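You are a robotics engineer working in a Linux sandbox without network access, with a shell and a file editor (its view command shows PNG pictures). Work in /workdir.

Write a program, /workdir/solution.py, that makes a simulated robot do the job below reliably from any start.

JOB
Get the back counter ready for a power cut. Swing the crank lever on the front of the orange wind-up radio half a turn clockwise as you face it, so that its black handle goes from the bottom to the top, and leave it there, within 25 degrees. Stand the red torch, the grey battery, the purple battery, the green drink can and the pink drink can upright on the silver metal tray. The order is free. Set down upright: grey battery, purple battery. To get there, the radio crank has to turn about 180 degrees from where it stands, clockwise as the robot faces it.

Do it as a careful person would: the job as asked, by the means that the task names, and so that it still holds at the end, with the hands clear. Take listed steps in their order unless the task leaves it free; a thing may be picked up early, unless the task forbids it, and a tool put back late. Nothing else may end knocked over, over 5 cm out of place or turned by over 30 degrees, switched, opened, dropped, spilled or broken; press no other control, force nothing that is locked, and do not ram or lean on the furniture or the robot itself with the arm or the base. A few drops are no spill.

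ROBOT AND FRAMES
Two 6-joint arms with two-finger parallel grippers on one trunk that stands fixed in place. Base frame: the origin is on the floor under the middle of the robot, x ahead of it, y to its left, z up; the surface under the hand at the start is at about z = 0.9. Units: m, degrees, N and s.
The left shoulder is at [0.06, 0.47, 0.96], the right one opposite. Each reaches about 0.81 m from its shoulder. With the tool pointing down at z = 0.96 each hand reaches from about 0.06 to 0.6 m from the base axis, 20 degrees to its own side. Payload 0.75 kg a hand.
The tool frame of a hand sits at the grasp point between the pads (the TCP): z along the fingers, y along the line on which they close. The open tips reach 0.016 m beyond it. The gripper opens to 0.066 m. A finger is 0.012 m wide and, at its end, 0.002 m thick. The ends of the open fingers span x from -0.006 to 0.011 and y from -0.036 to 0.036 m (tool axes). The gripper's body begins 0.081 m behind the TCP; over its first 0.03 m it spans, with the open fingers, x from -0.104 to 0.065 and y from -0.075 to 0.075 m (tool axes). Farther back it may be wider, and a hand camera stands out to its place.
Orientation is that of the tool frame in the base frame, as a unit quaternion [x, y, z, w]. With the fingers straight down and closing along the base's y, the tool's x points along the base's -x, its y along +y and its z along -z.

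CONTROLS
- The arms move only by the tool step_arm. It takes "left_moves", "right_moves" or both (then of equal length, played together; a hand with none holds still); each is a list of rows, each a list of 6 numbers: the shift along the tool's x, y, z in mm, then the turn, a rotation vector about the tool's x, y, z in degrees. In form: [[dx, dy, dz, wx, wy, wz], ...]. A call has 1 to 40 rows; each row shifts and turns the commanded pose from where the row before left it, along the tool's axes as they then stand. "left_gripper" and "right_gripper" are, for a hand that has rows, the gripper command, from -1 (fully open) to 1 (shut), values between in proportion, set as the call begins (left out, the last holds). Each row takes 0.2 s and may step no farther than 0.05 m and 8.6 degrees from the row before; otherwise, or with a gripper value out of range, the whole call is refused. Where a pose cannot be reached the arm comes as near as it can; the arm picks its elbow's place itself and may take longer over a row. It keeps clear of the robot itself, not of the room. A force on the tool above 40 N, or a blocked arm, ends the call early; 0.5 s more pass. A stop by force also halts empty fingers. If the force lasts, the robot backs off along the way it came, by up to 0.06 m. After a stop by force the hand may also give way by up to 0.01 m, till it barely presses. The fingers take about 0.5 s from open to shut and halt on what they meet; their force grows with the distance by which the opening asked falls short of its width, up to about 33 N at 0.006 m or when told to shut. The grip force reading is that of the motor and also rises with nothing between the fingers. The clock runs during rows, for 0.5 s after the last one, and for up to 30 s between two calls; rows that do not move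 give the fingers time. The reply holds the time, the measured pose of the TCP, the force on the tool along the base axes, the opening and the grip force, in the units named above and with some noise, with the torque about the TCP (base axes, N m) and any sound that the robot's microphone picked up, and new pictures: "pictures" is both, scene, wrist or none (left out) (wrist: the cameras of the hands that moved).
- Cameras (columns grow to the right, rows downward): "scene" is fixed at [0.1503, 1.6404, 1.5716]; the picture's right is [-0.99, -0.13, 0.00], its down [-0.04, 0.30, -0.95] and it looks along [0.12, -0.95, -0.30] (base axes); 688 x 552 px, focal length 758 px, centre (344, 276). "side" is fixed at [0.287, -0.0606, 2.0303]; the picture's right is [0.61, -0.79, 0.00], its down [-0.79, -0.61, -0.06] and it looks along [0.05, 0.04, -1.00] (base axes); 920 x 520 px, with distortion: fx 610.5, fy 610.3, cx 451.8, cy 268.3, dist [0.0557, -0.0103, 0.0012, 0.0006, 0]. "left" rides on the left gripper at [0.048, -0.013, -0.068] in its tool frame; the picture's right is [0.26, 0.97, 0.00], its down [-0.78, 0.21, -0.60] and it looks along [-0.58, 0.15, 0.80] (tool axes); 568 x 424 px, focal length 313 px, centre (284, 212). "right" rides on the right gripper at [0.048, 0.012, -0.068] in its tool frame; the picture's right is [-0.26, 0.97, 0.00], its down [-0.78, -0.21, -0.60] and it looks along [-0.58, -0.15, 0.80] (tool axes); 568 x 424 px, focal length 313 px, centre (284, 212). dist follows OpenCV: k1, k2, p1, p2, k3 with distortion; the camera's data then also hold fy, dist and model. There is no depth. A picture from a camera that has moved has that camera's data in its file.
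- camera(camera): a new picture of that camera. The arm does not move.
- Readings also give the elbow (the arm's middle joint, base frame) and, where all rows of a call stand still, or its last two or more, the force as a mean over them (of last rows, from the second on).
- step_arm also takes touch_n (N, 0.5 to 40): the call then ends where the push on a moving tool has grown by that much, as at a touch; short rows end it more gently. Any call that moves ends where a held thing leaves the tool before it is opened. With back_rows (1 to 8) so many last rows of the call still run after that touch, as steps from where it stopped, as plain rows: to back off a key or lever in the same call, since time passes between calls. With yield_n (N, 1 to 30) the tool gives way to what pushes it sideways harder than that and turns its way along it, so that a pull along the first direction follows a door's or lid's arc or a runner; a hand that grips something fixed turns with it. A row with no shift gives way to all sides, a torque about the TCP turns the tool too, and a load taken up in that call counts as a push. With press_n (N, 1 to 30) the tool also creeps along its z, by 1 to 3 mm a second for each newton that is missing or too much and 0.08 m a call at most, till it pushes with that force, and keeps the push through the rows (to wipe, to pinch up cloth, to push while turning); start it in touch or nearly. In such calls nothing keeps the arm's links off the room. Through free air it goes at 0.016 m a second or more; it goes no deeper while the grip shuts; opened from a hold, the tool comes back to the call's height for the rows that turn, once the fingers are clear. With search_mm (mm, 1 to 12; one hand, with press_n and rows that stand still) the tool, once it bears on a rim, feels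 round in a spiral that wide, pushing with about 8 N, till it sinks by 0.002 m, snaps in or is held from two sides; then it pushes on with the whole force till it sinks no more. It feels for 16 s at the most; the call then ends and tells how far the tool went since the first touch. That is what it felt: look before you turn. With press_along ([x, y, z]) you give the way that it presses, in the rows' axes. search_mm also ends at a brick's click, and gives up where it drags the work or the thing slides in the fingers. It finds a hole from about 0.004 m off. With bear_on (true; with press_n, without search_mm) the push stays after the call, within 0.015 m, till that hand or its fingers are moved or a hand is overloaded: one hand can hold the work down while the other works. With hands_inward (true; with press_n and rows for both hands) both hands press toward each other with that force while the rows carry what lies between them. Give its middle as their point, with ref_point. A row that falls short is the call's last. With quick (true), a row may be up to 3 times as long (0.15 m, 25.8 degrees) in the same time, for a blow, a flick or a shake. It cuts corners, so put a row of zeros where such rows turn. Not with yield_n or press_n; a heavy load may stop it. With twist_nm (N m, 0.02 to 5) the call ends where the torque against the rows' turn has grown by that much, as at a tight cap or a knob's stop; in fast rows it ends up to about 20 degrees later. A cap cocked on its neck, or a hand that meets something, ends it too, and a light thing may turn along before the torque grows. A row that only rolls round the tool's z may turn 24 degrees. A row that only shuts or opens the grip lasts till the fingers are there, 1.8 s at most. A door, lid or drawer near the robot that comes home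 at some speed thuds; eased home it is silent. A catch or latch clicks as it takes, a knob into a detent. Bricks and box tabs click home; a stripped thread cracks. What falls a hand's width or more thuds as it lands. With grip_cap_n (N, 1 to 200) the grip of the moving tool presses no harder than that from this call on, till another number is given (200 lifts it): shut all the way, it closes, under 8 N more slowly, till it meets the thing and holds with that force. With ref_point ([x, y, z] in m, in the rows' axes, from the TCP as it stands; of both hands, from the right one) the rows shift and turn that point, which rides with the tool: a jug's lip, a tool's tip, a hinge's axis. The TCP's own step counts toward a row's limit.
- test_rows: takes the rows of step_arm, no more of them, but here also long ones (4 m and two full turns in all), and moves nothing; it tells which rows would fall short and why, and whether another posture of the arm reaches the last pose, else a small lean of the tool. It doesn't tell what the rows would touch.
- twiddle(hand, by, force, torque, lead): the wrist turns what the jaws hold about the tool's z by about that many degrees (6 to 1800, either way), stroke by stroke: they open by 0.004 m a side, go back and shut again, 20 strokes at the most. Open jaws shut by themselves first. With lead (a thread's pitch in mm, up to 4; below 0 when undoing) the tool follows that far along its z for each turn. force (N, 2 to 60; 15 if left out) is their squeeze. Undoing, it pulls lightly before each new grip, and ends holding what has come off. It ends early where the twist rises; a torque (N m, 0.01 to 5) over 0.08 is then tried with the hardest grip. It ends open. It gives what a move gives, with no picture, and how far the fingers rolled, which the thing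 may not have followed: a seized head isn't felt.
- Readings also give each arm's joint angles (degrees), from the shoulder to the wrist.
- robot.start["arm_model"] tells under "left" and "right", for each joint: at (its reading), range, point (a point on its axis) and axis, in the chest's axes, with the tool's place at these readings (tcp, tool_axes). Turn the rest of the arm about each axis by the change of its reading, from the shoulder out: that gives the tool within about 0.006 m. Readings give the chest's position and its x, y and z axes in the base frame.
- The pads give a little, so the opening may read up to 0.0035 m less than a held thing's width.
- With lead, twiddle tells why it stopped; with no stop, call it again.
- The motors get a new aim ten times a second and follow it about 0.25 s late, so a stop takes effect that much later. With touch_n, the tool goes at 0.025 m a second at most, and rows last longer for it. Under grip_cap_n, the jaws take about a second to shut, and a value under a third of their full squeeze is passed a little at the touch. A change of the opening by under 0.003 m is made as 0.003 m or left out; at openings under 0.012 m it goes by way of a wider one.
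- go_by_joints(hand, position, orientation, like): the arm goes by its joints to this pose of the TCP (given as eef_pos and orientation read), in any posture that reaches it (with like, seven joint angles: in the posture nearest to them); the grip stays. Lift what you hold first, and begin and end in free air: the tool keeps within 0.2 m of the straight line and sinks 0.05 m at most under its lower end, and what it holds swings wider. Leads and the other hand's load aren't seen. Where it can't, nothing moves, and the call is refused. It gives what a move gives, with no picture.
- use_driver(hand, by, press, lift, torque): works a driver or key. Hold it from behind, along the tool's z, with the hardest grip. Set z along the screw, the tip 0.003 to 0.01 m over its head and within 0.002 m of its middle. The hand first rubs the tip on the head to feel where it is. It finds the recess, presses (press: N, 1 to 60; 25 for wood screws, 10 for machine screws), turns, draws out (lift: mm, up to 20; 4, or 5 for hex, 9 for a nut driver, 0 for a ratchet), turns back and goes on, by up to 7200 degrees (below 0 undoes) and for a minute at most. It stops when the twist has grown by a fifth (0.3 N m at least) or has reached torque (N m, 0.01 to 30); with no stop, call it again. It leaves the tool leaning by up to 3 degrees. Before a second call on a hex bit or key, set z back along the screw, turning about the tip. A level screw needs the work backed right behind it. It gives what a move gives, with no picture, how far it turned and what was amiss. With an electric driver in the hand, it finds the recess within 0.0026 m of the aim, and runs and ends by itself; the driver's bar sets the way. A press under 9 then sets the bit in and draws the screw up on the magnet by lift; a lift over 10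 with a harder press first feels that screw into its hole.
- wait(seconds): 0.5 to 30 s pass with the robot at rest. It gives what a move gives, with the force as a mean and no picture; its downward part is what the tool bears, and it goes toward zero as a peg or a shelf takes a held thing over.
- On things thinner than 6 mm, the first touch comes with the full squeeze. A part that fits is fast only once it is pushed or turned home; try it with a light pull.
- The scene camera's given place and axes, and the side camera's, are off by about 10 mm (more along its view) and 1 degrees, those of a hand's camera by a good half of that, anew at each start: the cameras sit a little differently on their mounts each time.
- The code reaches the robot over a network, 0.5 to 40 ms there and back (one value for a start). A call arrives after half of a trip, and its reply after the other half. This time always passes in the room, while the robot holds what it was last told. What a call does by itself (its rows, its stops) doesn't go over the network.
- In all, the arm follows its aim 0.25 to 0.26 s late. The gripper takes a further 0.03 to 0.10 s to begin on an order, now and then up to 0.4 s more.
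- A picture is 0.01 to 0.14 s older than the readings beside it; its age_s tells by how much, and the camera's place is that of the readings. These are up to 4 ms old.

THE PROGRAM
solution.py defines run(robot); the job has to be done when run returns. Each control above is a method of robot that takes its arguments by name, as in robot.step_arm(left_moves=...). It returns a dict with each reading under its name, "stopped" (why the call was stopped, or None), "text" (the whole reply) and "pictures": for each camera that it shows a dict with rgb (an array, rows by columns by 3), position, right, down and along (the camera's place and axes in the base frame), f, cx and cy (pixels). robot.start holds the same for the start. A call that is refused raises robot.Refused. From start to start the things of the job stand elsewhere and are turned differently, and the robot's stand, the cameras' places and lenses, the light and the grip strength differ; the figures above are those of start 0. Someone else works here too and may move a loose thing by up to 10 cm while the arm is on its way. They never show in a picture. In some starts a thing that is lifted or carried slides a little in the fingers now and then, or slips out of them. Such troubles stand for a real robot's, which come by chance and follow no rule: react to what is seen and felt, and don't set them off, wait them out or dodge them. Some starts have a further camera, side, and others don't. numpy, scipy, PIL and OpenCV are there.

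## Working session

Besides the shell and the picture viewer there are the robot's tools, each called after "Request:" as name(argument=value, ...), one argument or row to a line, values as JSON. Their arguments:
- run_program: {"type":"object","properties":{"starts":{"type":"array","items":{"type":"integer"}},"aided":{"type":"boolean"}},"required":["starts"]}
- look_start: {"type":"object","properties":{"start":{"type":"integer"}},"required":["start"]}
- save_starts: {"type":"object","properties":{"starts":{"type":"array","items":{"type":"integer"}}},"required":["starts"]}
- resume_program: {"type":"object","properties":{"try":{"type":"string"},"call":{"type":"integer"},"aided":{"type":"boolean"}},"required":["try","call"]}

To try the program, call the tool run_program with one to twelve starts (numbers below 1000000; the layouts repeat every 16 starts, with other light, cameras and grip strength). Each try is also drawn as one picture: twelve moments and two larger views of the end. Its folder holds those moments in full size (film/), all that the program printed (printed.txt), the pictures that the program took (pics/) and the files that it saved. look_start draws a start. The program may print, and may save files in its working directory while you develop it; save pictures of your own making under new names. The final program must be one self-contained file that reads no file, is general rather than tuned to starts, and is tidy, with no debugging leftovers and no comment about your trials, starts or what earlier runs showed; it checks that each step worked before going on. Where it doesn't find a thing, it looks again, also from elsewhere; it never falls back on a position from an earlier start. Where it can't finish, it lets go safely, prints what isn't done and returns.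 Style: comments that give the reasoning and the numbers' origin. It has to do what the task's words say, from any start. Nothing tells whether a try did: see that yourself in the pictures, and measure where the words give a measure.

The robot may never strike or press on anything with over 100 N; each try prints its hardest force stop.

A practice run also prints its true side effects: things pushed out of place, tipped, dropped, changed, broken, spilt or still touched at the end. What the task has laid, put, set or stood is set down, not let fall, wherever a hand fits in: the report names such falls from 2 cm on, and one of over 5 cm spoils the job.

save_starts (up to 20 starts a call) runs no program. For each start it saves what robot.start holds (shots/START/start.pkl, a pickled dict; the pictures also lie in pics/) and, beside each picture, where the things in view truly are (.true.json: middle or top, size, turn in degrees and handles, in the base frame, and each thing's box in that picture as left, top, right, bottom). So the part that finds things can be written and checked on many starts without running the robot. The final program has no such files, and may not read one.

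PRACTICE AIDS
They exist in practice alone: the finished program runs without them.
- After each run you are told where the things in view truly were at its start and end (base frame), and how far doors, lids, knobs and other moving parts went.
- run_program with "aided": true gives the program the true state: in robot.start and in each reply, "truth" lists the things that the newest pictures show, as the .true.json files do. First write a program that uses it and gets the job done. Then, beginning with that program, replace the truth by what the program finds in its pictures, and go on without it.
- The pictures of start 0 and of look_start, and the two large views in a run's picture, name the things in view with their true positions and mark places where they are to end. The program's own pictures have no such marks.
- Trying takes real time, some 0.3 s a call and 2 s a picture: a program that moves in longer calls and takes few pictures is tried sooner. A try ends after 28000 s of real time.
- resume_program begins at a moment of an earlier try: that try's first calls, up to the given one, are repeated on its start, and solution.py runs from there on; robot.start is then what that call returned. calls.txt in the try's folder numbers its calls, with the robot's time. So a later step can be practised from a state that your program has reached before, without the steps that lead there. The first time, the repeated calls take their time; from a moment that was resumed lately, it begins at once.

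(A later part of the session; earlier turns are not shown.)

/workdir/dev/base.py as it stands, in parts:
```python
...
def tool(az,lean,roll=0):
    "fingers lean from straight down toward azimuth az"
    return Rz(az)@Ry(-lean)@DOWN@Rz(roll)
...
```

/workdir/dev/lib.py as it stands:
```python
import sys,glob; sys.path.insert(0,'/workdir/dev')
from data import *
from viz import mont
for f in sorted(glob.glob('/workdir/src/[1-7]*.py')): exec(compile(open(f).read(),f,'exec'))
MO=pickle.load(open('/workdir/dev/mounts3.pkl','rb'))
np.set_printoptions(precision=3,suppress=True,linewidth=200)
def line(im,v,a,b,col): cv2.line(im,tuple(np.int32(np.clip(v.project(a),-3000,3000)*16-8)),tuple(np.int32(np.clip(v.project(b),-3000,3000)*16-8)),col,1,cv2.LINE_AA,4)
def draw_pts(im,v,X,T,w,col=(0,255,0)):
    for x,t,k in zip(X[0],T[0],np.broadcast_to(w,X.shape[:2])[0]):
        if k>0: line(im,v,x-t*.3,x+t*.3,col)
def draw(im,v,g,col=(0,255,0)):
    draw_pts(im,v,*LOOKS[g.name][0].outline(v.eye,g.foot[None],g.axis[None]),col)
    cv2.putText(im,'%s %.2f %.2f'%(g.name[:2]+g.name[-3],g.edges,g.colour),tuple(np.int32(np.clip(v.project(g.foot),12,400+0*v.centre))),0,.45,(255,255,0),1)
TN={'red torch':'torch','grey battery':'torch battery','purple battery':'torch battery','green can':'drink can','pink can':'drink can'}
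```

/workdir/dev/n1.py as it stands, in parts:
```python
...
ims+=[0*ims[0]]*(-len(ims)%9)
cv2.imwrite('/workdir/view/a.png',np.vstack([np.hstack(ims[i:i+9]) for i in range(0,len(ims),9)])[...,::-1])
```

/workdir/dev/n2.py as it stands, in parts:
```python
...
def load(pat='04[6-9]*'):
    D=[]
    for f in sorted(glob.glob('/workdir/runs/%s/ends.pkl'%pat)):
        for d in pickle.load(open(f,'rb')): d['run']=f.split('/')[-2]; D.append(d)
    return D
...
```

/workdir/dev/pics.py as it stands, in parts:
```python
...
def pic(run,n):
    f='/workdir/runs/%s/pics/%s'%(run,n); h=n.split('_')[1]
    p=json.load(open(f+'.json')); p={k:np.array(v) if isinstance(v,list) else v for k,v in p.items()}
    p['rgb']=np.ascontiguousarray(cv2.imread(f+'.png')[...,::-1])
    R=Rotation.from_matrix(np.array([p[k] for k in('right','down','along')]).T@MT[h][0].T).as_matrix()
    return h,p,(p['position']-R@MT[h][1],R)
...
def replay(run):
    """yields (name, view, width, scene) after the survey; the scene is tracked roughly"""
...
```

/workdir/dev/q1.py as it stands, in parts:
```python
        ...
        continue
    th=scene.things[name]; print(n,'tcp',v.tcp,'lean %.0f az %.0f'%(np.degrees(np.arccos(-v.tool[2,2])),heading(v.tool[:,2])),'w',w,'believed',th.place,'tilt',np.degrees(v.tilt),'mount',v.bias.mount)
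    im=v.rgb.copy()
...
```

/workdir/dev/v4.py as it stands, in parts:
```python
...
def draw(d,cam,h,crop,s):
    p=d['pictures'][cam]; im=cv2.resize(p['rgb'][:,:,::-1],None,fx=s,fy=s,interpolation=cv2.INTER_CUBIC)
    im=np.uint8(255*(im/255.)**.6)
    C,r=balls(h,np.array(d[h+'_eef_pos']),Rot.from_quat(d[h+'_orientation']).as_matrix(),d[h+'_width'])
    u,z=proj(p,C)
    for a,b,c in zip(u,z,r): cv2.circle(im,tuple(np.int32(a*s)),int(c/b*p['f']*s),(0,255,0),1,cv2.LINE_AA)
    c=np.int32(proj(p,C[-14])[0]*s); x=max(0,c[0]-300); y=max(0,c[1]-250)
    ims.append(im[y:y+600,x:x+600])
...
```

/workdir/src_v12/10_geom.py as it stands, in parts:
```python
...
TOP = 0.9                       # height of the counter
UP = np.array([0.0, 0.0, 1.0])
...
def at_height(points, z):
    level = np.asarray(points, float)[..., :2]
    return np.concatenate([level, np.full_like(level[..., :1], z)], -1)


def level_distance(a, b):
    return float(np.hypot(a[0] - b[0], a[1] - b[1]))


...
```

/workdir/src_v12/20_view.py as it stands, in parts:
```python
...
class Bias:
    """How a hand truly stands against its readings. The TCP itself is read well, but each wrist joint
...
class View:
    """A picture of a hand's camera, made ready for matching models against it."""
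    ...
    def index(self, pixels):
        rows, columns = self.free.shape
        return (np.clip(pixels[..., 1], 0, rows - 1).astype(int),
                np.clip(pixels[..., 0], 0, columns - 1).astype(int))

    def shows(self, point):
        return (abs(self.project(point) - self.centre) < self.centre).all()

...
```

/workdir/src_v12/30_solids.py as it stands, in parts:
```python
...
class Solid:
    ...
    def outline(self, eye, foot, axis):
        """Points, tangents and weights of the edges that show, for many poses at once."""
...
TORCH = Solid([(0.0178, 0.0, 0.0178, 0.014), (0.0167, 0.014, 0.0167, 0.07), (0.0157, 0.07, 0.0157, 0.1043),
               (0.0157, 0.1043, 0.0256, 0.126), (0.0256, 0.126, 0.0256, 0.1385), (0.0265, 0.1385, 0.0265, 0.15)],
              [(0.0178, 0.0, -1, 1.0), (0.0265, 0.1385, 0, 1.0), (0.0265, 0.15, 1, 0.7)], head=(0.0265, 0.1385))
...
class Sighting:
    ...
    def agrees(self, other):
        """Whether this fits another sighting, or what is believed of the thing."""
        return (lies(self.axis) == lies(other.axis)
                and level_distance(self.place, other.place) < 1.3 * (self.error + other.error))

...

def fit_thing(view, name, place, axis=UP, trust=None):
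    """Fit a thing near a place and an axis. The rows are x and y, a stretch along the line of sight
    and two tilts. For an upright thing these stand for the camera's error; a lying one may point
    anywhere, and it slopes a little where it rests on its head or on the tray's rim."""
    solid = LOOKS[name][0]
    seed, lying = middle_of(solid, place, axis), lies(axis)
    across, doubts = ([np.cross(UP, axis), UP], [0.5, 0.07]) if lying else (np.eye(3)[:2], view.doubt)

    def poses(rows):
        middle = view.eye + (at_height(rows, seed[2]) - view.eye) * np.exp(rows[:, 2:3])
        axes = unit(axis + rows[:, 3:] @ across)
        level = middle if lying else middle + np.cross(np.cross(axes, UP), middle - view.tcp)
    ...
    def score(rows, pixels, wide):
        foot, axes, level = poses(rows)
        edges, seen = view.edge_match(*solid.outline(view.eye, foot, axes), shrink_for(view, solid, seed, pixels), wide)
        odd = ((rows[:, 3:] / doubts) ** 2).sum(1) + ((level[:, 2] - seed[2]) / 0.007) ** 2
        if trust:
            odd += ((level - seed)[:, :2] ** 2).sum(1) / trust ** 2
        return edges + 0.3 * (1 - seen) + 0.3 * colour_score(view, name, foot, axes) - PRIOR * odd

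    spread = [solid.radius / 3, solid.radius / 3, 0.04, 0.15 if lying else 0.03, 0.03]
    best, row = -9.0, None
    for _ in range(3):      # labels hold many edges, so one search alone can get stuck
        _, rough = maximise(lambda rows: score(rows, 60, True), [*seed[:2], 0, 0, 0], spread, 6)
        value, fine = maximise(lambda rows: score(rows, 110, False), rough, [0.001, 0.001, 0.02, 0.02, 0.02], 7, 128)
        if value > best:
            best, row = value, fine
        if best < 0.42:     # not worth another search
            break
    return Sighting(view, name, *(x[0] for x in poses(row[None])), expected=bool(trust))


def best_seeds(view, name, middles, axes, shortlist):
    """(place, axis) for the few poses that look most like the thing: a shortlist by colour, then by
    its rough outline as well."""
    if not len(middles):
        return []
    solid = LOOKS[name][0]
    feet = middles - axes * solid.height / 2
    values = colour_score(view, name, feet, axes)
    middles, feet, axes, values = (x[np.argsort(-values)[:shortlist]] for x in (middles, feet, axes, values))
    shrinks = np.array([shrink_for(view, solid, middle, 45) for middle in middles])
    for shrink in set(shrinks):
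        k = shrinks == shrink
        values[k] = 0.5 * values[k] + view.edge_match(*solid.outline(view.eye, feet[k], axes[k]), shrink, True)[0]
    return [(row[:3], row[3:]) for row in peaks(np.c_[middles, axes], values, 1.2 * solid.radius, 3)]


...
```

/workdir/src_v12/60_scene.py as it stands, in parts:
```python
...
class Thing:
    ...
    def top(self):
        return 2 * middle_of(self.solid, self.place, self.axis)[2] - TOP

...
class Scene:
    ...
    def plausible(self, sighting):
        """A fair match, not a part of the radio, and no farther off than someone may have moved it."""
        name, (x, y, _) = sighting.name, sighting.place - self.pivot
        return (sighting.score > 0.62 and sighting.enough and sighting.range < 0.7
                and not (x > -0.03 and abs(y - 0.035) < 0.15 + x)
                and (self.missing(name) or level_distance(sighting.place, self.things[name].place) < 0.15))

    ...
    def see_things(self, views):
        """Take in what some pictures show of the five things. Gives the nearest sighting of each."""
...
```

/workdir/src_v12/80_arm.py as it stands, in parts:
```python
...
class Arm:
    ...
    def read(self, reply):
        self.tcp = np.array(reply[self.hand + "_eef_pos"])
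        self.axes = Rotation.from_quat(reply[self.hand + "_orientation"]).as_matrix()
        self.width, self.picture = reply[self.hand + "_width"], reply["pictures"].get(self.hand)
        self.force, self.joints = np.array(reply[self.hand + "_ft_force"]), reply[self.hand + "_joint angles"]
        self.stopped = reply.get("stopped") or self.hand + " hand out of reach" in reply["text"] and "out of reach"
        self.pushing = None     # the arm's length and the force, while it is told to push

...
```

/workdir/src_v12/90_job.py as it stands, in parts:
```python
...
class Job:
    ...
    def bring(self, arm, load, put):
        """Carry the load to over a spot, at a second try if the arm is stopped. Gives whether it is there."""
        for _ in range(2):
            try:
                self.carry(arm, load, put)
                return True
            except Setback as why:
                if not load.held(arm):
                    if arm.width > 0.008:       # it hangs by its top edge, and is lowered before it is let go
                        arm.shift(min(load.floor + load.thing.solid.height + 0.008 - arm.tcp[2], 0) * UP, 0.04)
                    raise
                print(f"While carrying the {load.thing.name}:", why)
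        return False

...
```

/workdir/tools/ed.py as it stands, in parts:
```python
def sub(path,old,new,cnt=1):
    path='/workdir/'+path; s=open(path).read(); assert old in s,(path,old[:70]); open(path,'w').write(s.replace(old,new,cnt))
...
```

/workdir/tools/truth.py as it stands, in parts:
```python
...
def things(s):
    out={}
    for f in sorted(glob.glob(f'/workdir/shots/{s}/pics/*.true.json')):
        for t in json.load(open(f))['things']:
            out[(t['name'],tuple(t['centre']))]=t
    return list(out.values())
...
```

```bash
cd /workdir && for r in 039 040 041 044 045 048; do for d in runs/${r}_*; do n=${d##*start}; grep -h "doesn't show" $d/printed.txt | sed "s/^/$r $n L$((n%16)) /"; done; done | cut -c1-100 | sort -k3,3 | uniq -c
```

```text
      1 039 1008 L0 Setback (purple battery): the purple battery doesn't show where it was
      1 048 2027 L11 Setback (grey battery): the grey battery doesn't show where it was
      1 045 2013 L13 Setback (grey battery): the grey battery doesn't show where it was put
      1 045 2013 L13 Setback (red torch): the red torch doesn't show where it was
      2 048 2029 L13 Setback (purple battery): the purple battery doesn't show where it was
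      2 048 2029 L13 Setback (red torch): the red torch doesn't show where it was
      1 039 1000 L8 Setback (purple battery): the purple battery doesn't show where it was
```

```bash
cd /workdir/dev && sed -n 30,60p pics.py; cat > n17.py <<'E'
from pics import *
for run,want in (('048_start2029',('114','118','132','136','278','281')),('048_start2027',None)):
    if not want: continue
    for n,v,w,sc in replay(run):
        if n[:3] in want:
            t=sc.things['red torch']; g=fit_thing(v,'red torch',t.place,UP,t.error+.005)
            print(n,'belief',t.place[:2],'%.3f'%t.error,'fit',g.place[:2],'score %.2f edges %.2f col %.2f seen %.2f rng %.2f err %.3f'%(g.score,g.edges,g.colour,g.seen,g.range,g.error),'shows',v.shows(at_height(t.place,.2*TOP+.8*t.top())),'lean %.0f'%np.degrees(np.arccos(-v.tool[2,2])),'back %.3f'%level_distance(v.tcp,t.place),'tilt',np.degrees(v.tilt).round(1),'plaus',sc.plausible(g),g.agrees(t))
        if int(n[:3])>282: break
E
timeout 550 python n17.py
```

```text
        q,m=fit_mount(h,[s[1] for s in sh],sh[-1][2])
        if q>.3: B[h].mount=m
        views+=[View(s[1],s[2],OPEN,B[h]) for s in sh]
    radios=[RadioSighting(v) for v in views]; radio=max(radios,key=lambda s:s.score)
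    scene.pivot,scene.pivot_error=radio.place,radio.error
    for s in radios:
        if s.score>.5 and level_distance(s.place,radio.place)<.06: s.view.bias.learn(s.view,s.tilt)
    scene.see_things([v.align() for v in views])
    scene.tray=fit_box([v.align() for v in views],'tray')[1]
    two=[View(*pic(run,n)[1:],OPEN,B[n.split('_')[1]]) for n in N[6:8]]
    scene.see_things(two); scene.tray=scene.find_tray(two)[0]
    for n in N[6:]:
        h,p,pose=pic(run,n); w=width_of(p,pose,B[h])
        yield n,View(p,pose,w,B[h]),w,scene
114_right belief [ 0.518 -0.194] 0.014 fit [ 0.515 -0.193] score 1.14 edges 0.69 col 0.91 seen 1.00 rng 0.27 err 0.010 shows True lean 20 back 0.123 tilt [ 3.8  2.8 -3.5] plaus True True
118_right belief [ 0.518 -0.194] 0.014 fit [ 0.499 -0.19 ] score 0.45 edges 0.30 col 0.29 seen 0.50 rng 0.20 err 0.012 shows True lean 62 back 0.103 tilt [ 5.1  3.8 -2.6] plaus False True
132_right belief [ 0.518 -0.194] 0.014 fit [ 0.515 -0.193] score 1.14 edges 0.67 col 0.94 seen 1.00 rng 0.27 err 0.010 shows True lean 20 back 0.122 tilt [ 3.8  2.8 -3.5] plaus True True
136_right belief [ 0.518 -0.194] 0.014 fit [ 0.521 -0.176] score 0.92 edges 0.48 col 0.87 seen 0.62 rng 0.21 err 0.012 shows True lean 62 back 0.104 tilt [ 5.3  2.8 -3.4] plaus True True
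278_right belief [ 0.518 -0.194] 0.014 fit [ 0.515 -0.193] score 1.15 edges 0.68 col 0.93 seen 1.00 rng 0.27 err 0.010 shows True lean 19 back 0.123 tilt [ 3.8  2.8 -3.5] plaus True True
281_right belief [ 0.518 -0.194] 0.014 fit [ 0.507 -0.18 ] score 1.10 edges 0.72 col 0.75 seen 0.59 rng 0.20 err 0.011 shows True lean 62 back 0.104 tilt [ 5.6  3.4 -3.4] plaus True True
```

```bash
cd /workdir/dev && cat > n17.py <<'E'
from pics import *
IM=[]
for n,v,w,sc in replay('048_start2029'):
    k=int(n[:3])
    if k in (17,114,118,127,130,132,136,145,148,150,154,278,281):
        t=sc.things['red torch']
        if k in (118,136,281):
          for _ in range(4):
            g=fit_thing(v,'red torch',t.place,UP,t.error+.005)
            print(n,'belief',t.place[:2],'%.3f'%t.error,'fit',g.place[:2],'score %.2f edges %.2f col %.2f seen %.2f rng %.2f err %.3f'%(g.score,g.edges,g.colour,g.seen,g.range,g.error),'tilt',np.degrees(v.tilt).round(1),'doubt %.1f'%np.degrees(v.doubt),'axis',np.degrees(g.axis[:2]).round(1),'rise %.3f'%g.rise,sc.plausible(g),g.agrees(t))
          im=v.rgb.copy(); draw(im,v,g); draw_pts(im,v,*TORCH.outline(v.eye,t.place[None],UP[None]),(255,255,0)); IM.append(im)
        r=sc.see_things([v]); print(n,{a[:3]:'%.2f'%b.score for a,b in r.items()},np.degrees(np.linalg.solve(v.bias.weights,v.bias.evidence)).round(1),v.bias.mount)
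    if k>282: break
cv2.imwrite('/workdir/view/a.png',np.hstack(IM)[...,::-1])
E
timeout 550 python n17.py; grep -n "class Bias" -A32 ../src/20_view.py
```

```text
017_right {'red': '1.07', 'pur': '1.22', 'pin': '0.89'} [3.5 0.5 4.3] [ 0.006 -0.005  0.003]
114_right {'red': '1.15', 'gre': '1.04'} [3.5 0.5 4.3] [ 0.006 -0.005  0.003]
118_right belief [ 0.516 -0.193] 0.010 fit [ 0.501 -0.184] score 0.95 edges 0.67 col 0.55 seen 0.45 rng 0.21 err 0.011 tilt [ 5.2  3.9 -2.6] doubt 1.4 axis [ 0.3 -0.4] rise -0.010 True True
118_right belief [ 0.516 -0.193] 0.010 fit [ 0.502 -0.184] score 0.91 edges 0.63 col 0.56 seen 0.45 rng 0.21 err 0.011 tilt [ 5.2  3.9 -2.6] doubt 1.4 axis [1.4 1.1] rise -0.010 True True
118_right belief [ 0.516 -0.193] 0.010 fit [ 0.501 -0.186] score 0.99 edges 0.72 col 0.56 seen 0.45 rng 0.21 err 0.011 tilt [ 5.2  3.9 -2.6] doubt 1.4 axis [ 1.2 -0.2] rise -0.010 True True
118_right belief [ 0.516 -0.193] 0.010 fit [ 0.503 -0.181] score 0.82 edges 0.55 col 0.56 seen 0.47 rng 0.21 err 0.011 tilt [ 5.2  3.9 -2.6] doubt 1.4 axis [ 0.4 -1.1] rise -0.011 True True
118_right {'red': '0.92'} [3.5 0.5 4.3] [ 0.006 -0.005  0.003]
127_right {'red': '1.07', 'gre': '0.91'} [3.5 0.6 4.3] [ 0.006 -0.005  0.003]
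130_right {'red': '1.13', 'gre': '1.11'} [3.5 0.6 4.3] [ 0.006 -0.005  0.003]
132_right {'red': '1.14', 'gre': '1.00'} [3.5 0.6 4.3] [ 0.006 -0.005  0.003]
136_right belief [ 0.514 -0.192] 0.010 fit [ 0.512 -0.179] score 1.13 edges 0.70 col 0.86 seen 0.61 rng 0.20 err 0.011 tilt [ 5.4  2.9 -3.6] doubt 1.4 axis [ 0.3 -1.4] rise 0.012 True True
136_right belief [ 0.514 -0.192] 0.010 fit [ 0.509 -0.179] score 1.13 edges 0.70 col 0.86 seen 0.61 rng 0.20 err 0.011 tilt [ 5.4  2.9 -3.6] doubt 1.4 axis [-1.3 -1.1] rise 0.013 True True
136_right belief [ 0.514 -0.192] 0.010 fit [ 0.512 -0.179] score 1.12 edges 0.69 col 0.86 seen 0.61 rng 0.20 err 0.011 tilt [ 5.4  2.9 -3.6] doubt 1.4 axis [ 0.1 -1.3] rise 0.012 True True
136_right belief [ 0.514 -0.192] 0.010 fit [ 0.513 -0.178] score 1.01 edges 0.57 col 0.86 seen 0.61 rng 0.20 err 0.011 tilt [ 5.4  2.9 -3.6] doubt 1.4 axis [ 0.2 -0.5] rise 0.012 True True
136_right {'red': '1.13', 'gre': '1.16'} [3.7 0.6 3.8] [ 0.006 -0.005  0.003]
145_right {'red': '1.06', 'gre': '0.92'} [3.8 0.6 3.8] [ 0.006 -0.005  0.003]
148_right {'red': '1.13', 'gre': '1.07'} [3.8 0.7 3.8] [ 0.006 -0.005  0.003]
150_right {'red': '1.08', 'gre': '1.10'} [3.8 0.7 3.8] [ 0.006 -0.005  0.003]
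154_right {'gre': '1.00', 'pur': '0.65'} [3.8 0.7 3.7] [ 0.006 -0.005  0.003]
278_right {'red': '1.15'} [3.8 0.7 3.7] [ 0.006 -0.005  0.003]
281_right belief [ 0.514 -0.192] 0.009 fit [ 0.509 -0.179] score 1.09 edges 0.72 col 0.75 seen 0.58 rng 0.20 err 0.011 tilt [ 5.3  3.6 -3.4] doubt 1.3 axis [ 0.3 -0.3] rise 0.008 True True
281_right belief [ 0.514 -0.192] 0.009 fit [ 0.507 -0.18 ] score 1.09 edges 0.72 col 0.75 seen 0.59 rng 0.20 err 0.011 tilt [ 5.3  3.6 -3.4] doubt 1.3 axis [-0.7 -0.8] rise 0.009 True True
281_right belief [ 0.514 -0.192] 0.009 fit [ 0.509 -0.179] score 1.09 edges 0.71 col 0.75 seen 0.58 rng 0.20 err 0.011 tilt [ 5.3  3.6 -3.4] doubt 1.3 axis [ 0.8 -0.2] rise 0.008 True True
281_right belief [ 0.514 -0.192] 0.009 fit [ 0.509 -0.179] score 1.09 edges 0.72 col 0.75 seen 0.58 rng 0.20 err 0.011 tilt [ 5.3  3.6 -3.4] doubt 1.3 axis [ 0.3 -0.1] rise 0.008 True True
281_right {'red': '1.09'} [3.8 0.7 3.6] [ 0.006 -0.005  0.003]
70:class Bias:
71-    """How a hand truly stands against its readings. The TCP itself is read well, but each wrist joint
72-    is off by a few degrees. That is learnt, by least squares, from how the upright things and the
73-    square radio appear."""
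74-
75-    def __init__(self, hand):
76-        self.hand, self.mount = hand, np.zeros(3)       # the camera's shift from its given place
77-        self.weights, self.evidence = np.diag(np.radians([2.5, 1.8, 4.0]) ** -2), np.zeros(3)
78-
79-    def tilt(self, tcp, axes):
80-        """The rotation vector from the axes as read to the true ones, and how far that may be off."""
81-        joints, spread = wrist_joints(self.hand, tcp, axes), np.linalg.inv(self.weights)
82-        return joints @ spread @ self.evidence, np.sqrt(np.trace(joints @ spread @ joints.T) / 3 + TILT_NOISE ** 2)
83-
84-    def learn(self, view, tilt):
85-        """Take in the tilt that a view had left; an upright thing tells only its x and y."""
86-        rows = wrist_joints(self.hand, view.tcp, view.tool)[:len(tilt)]
87-        self.weights += rows.T @ rows / TILT_NOISE ** 2
88-        self.evidence += rows.T @ (view.tilt[:len(tilt)] + tilt) / TILT_NOISE ** 2
89-
90-
91-class View:
92-    """A picture of a hand's camera, made ready for matching models against it."""
93-
94-    def __init__(self, picture, pose, width, bias):
95-        self.picture, self.bias, (self.tcp, self.tool) = picture, bias, pose
96-        self.rgb, self.focal, self.centre = picture["rgb"], picture["f"], np.array([picture["cx"], picture["cy"]])
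97-        self.colours = {name: np.float16(shade) for name, shade in colour_maps(self.rgb).items()}
98-        self.align()
99-        free = np.zeros(self.rgb.shape[:2], np.uint8)
100-        free[1:-1, 1:-1] = 1
101-        for corners in finger_outlines(width):
102-            a, b, c, d = self.project(self.tcp + corners @ (turn(self.tilt) @ self.tool).T)
```

View /workdir/view/a.png

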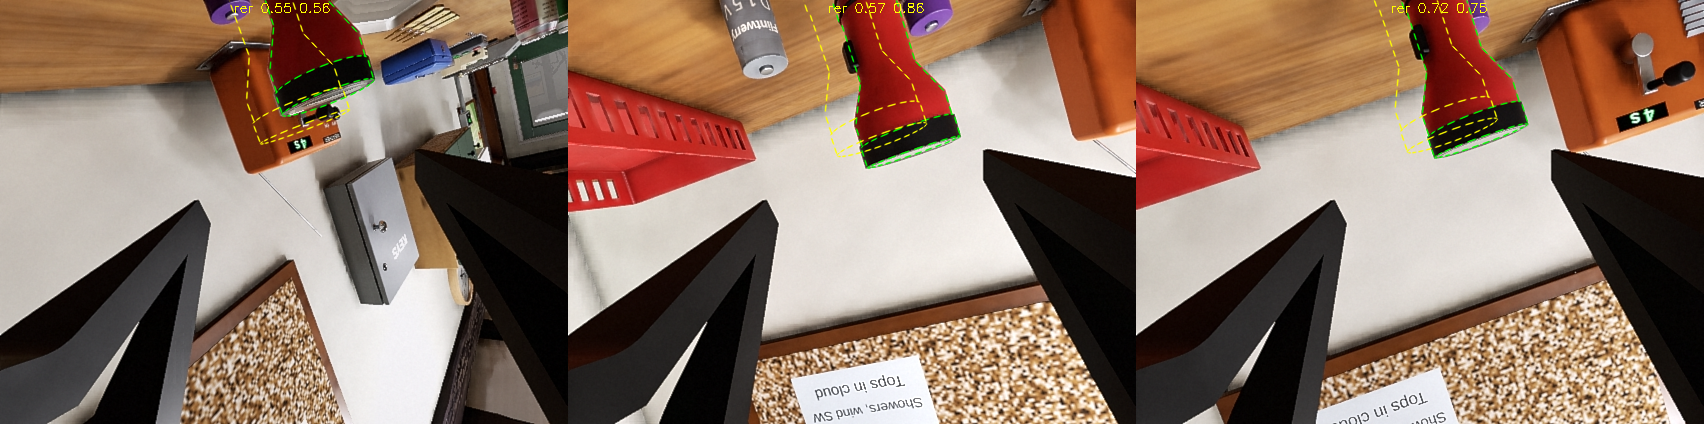

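```bash
cd /workdir/dev && export OMP_NUM_THREADS=1 OPENBLAS_NUM_THREADS=1 && cat > n18.py <<'E'
from pics import *
R=[]
for run in sys.argv[2:]:
  for n,v,w,sc in replay(run):
    if w<.05 or v.tcp[2]>1.1 or v.tcp[0]>.62: continue
    for name,t in sc.things.items():
        if .035<level_distance(t.place,v.tcp)<.13 and v.shows(at_height(t.place,.2*TOP+.8*t.top())):
            g=max((fit_thing(v,name,t.place,UP,.018) for _ in range(3)),key=lambda g:g.score)
            if g.score>.85 and g.seen>.4: R.append((run,n,w,dict(v.bias.__dict__),name,g.place,g.score))
pickle.dump(R,open(sys.argv[1],'wb')); print(len(R))
E
(python n18.py r1.pkl 048_start2029 045_start2013 048_start2024 048_start2025 048_start2026 048_start2027 048_start2028 &) ; python n18.py r2.pkl 048_start2030 048_start2031 048_start2032 048_start2033 048_start2034 048_start2035; sleep 30; ls r?.pkl
```

```text
33
r2.pkl
```

```bash
cd /workdir/dev && export OMP_NUM_THREADS=1 OPENBLAS_NUM_THREADS=1 && cat > n19.py <<'E'
from pics import *
import inspect,time,lib
src=open('/workdir/src/30_solids.py').read(); src=src[src.index('def fit_thing'):src.index('def best_seeds')]
old='spread = [solid.radius / 3, solid.radius / 3, 0.04,'
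V={'old':src,
   'wide':src.replace(old,'wide = max(solid.radius / 3, 0.7 * (trust or 0))\n    spread = [wide, wide, 0.04,'),
   'tall':src.replace(old,'spread = [solid.radius / 3, solid.radius / 3, 0.07,'),
   'both':src.replace(old,'wide = max(solid.radius / 3, 0.7 * (trust or 0))\n    spread = [wide, wide, 0.07,'),
   'again':src.replace('if best < 0.42:','if best < 0.42 and not trust:'),
   'wide+again':src.replace(old,'wide = max(solid.radius / 3, 0.7 * (trust or 0))\n    spread = [wide, wide, 0.04,').replace('if best < 0.42:','if best < 0.42 and not trust:')}
F={}
for k,s in V.items(): d=dict(vars(lib)); exec(s,d); F[k]=d['fit_thing']
rng=np.random.default_rng(1); S=defaultdict(list); T=Counter()
for run,n,w,b,name,place,score in pickle.load(open(sys.argv[1],'rb')):
    h,p,pose=pic(run,n); B=Bias(h); B.__dict__.update(b); v=View(p,pose,w,B)
    for d in (.006,.016,.024):
      for _ in range(2):
        a=rng.uniform(0,6.28); seed=place+d*np.array([np.cos(a),np.sin(a),0])
        for k,f in F.items():
            t=time.process_time(); g=f(v,name,seed,UP,.015); T[k]+=time.process_time()-t
            S[k,d].append((g.score>.62 and level_distance(g.place,place)<.007, g.score>.62 and level_distance(g.place,place)>.01))
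for k in F: print('%-11s'%k,*['%d mm: ok %.2f wrong %.2f |'%(1000*d,*np.mean(S[k,d],0)) for d in (.006,.016,.024)],'%.0fs'%T[k],len(S[k,.006]))
E
(python n19.py r1.pkl > a.txt 2>&1 &); timeout 520 python n19.py r2.pkl; sleep 45; cat a.txt
```

```text
old         6 mm: ok 1.00 wrong 0.00 | 16 mm: ok 0.97 wrong 0.02 | 24 mm: ok 0.91 wrong 0.02 | 28s 66
wide        6 mm: ok 1.00 wrong 0.00 | 16 mm: ok 1.00 wrong 0.00 | 24 mm: ok 0.98 wrong 0.00 | 23s 66
tall        6 mm: ok 1.00 wrong 0.00 | 16 mm: ok 0.98 wrong 0.00 | 24 mm: ok 0.92 wrong 0.00 | 22s 66
both        6 mm: ok 1.00 wrong 0.00 | 16 mm: ok 1.00 wrong 0.00 | 24 mm: ok 1.00 wrong 0.00 | 23s 66
again       6 mm: ok 1.00 wrong 0.00 | 16 mm: ok 0.98 wrong 0.00 | 24 mm: ok 0.97 wrong 0.00 | 23s 66
wide+again  6 mm: ok 1.00 wrong 0.00 | 16 mm: ok 1.00 wrong 0.00 | 24 mm: ok 1.00 wrong 0.00 | 23s 66
```

```bash
cd /workdir/dev && sleep 30; cat a.txt; ls -la r?.pkl; pgrep -af "n1[89].py"
```

```text
old         6 mm: ok 0.98 wrong 0.02 | 16 mm: ok 0.97 wrong 0.01 | 24 mm: ok 0.86 wrong 0.01 | 38s 92
wide        6 mm: ok 0.97 wrong 0.02 | 16 mm: ok 0.96 wrong 0.02 | 24 mm: ok 0.96 wrong 0.01 | 30s 92
tall        6 mm: ok 0.97 wrong 0.02 | 16 mm: ok 0.96 wrong 0.02 | 24 mm: ok 0.88 wrong 0.04 | 30s 92
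both        6 mm: ok 0.97 wrong 0.02 | 16 mm: ok 0.97 wrong 0.01 | 24 mm: ok 0.97 wrong 0.03 | 30s 92
again       6 mm: ok 0.98 wrong 0.02 | 16 mm: ok 0.95 wrong 0.01 | 24 mm: ok 0.87 wrong 0.02 | 30s 92
wide+again  6 mm: ok 0.97 wrong 0.02 | 16 mm: ok 0.97 wrong 0.01 | 24 mm: ok 0.97 wrong 0.01 | 30s 92
-rw-r--r-- 1 agent agent 8516 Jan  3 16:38 r1.pkl
-rw-r--r-- 1 agent agent 6547 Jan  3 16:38 r2.pkl
```

```bash
cd /workdir && PYTHONPATH=tools python - <<'E'
from ed import *
sub('src/30_solids.py','''    spread = [solid.radius / 3, solid.radius / 3, 0.04,''','''    aside = np.clip(0.7 * (trust or 0), solid.radius / 3, 0.011)       # any wider, and the search gets too thin
    spread = [aside, aside, 0.04,''')
sub('src/30_solids.py','''    anywhere, and it slopes a little where it rests on its head or on the tray's rim."""''','''    anywhere, and it slopes a little where it rests on its head or on the tray's rim. Where the thing
    is expected at the place, `trust` tells how far that may be off."""''')
sub('src/90_job.py','''                    if arm.width > 0.008:       # it hangs by its top edge, and is lowered before it is let go''','''                    if arm.width > 0.008:       # it hangs by its top edge: lower it before it is let go''')
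E
bash tools/build.sh final && rm -rf src_v13 && cp -r src src_v13 && md5sum solution.py && awk 'length>120{print FILENAME": "FNR}' solution.py
python - <<'E'
import ast,re
s=open('/workdir/solution.py').read(); t=ast.parse(s)
names=set()
for n in ast.walk(t):
    if isinstance(n,(ast.FunctionDef,ast.ClassDef)): names.add(n.name)
    if isinstance(n,ast.alias): names.add(n.asname or n.name)
    if isinstance(n,ast.Attribute) and isinstance(n.ctx,ast.Store): names.add(n.attr)
for n in t.body:
    if isinstance(n,ast.Assign): names|={x.id for tg in n.targets for x in ast.walk(tg) if isinstance(x,ast.Name)}
print('used once:',[n for n in names if len(re.findall(r'\b%s\b'%re.escape(n),s))<2])
E
grep -n -i "dbg\|pickle\|open(\|truth\|trial\|start [0-9]\|earlier run" solution.py; sed -n 1,68p src/20_view.py
```

```text
2054 solution.py
25b3e790d8fda3eeb179138c92a5a2bf  solution.py
used once: ['run']

# ---------------------------------------------------------------- pictures

DIRECTIONS = 12     # edge directions that are told apart
TILT_NOISE = 0.022  # radians by which the tilt that one picture shows differs from the hand's usual one


def log_colours(rgb, blur):
    """Log brightness, log red/green and log green/blue. The ratios hardly change with the light;
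    the 14 keeps the grain of dark pixels out of them."""
    x = np.log(cv2.GaussianBlur(rgb.astype(np.float32), (0, 0), blur) + 14)
    return x.mean(2), x[..., 0] - x[..., 1], x[..., 1] - x[..., 2]


def colour_maps(rgb):
    """How much each pixel is of each colour, 0 to 1. The limits lie between the ratios that the
    paints show: wood (0.3, 0.45), radio (0.63, 0.8), torch (1.25, 0.1), purple cell (0.55, -0.7),
    bare metal and grey (0.05, 0.05), pink can (0.65, 0.15; 0.27, -0.14 where it mirrors the ceiling).
    Under any cast, the grey cell's two ratios add up to about 0.09 less than the tray's and the wall's."""
    light, rg, gb = log_colours(rgb, 1.2)
    lit = ramp(light, 3.6, 4.0)
    grey = ramp(np.hypot(rg - 0.04, 1.3 * (gb - 0.04)), 0.3, 0.17) * lit
    warmth = rg + gb - np.average(rg + gb, weights=grey + 1e-6)
    return {
        "grey": grey,
        "cool grey": grey * ramp(warmth, -0.04, -0.08) * ramp(light, 5.56, 5.48),     # glare has no colour
        "dark grey": grey * ramp(light - np.percentile(light, 80), -0.15, -0.35),
        "red": ramp(rg, 0.7, 0.9) * ramp(gb, 0.65, 0.45),
        "pink": ramp(rg, 0.38, 0.5) * ramp(rg, 1.0, 0.85) * ramp(rg - gb, 0.03, 0.2) * ramp(gb, -0.3, -0.15),
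        "pale pink": ramp(rg, 0.1, 0.2) * ramp(rg, 0.65, 0.5) * ramp(gb, 0.02, -0.06) * ramp(gb, -0.5, -0.35),
        "green": ramp(0.35 * gb - rg, 0.0, 0.15) * ramp(gb, 0.1, 0.25),
        "purple": ramp(gb, -0.05, -0.3) * ramp(rg, 0.0, 0.15),
        "orange": ramp(rg, 0.42, 0.52) * ramp(gb, 0.52, 0.66),
        "blue": ramp(rg, -0.1, -0.25) * ramp(gb, -0.15, -0.3),
        "black": ramp(light, 4.4, 4.0) * ramp(np.hypot(rg, gb), 0.55, 0.35),
    }


def edge_maps(rgb):
    """One map for each direction, near 1 on the ridge of an edge that runs that way: a set with
    narrow ridges, and one with wide ridges for rough searches."""
    x = cv2.GaussianBlur(rgb.astype(np.float32), (0, 0), 0.9)
    light = x.mean(2)
    layers = np.dstack([light, 1.5 * cv2.GaussianBlur(np.diff(x, axis=2), (0, 0), 0.9)])
    ambient = 8 * (cv2.GaussianBlur(light, (0, 0), 4)[..., None] + 14)     # 8 is Sobel's gain
    gx = cv2.Sobel(layers, cv2.CV_32F, 1, 0) / ambient
    gy = cv2.Sobel(layers, cv2.CV_32F, 0, 1) / ambient
    xx, yy, xy = (gx * gx).sum(2), (gy * gy).sum(2), (gx * gy).sum(2)
    energy = xx + yy + 1e-9
    # A slope of 3 % a pixel counts half: more than the wood's grain, less than any outline.
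    ridge = (energy / cv2.dilate(energy, np.ones((3, 3), np.uint8))) ** 2 * energy / (energy + 0.03 ** 2)
    narrow, wide = np.empty((2, DIRECTIONS, *light.shape), np.float16)
    for k, angle in enumerate(np.linspace(0, 2 * np.pi, DIRECTIONS, endpoint=False, dtype=np.float32)):
        thin = ridge * np.clip(((xx - yy) * np.cos(angle) + 2 * xy * np.sin(angle)) / energy, 0, 1) ** 4
        thick = cv2.dilate(thin, cv2.getStructuringElement(cv2.MORPH_ELLIPSE, (5, 5)))
        narrow[k] = 1.4 * cv2.GaussianBlur(thin, (0, 0), 0.7)
        # Lettering is edge all over once widened, so half of the neighbourhood's mean is taken off.
        wide[k] = 1.3 * cv2.GaussianBlur(thick, (0, 0), 1.5) - 0.65 * cv2.blur(thick, (19, 19))
    return narrow, wide


def finger_outlines(width):
    """Corners of each finger as its hand's camera sees it (tool frame): the outer edge, the tip
    and the inner edge. Triangulated from pictures at several openings."""
    corners = np.array([[0.0147, 0.0206, -0.0285], [0.0055, 0.0015, 0.016],
                        [-0.0043, 0.0, 0.016], [-0.0195, 0.004, -0.0285]]) + [0, width / 2, 0]
    return corners, corners * [1, -1, 1]
```

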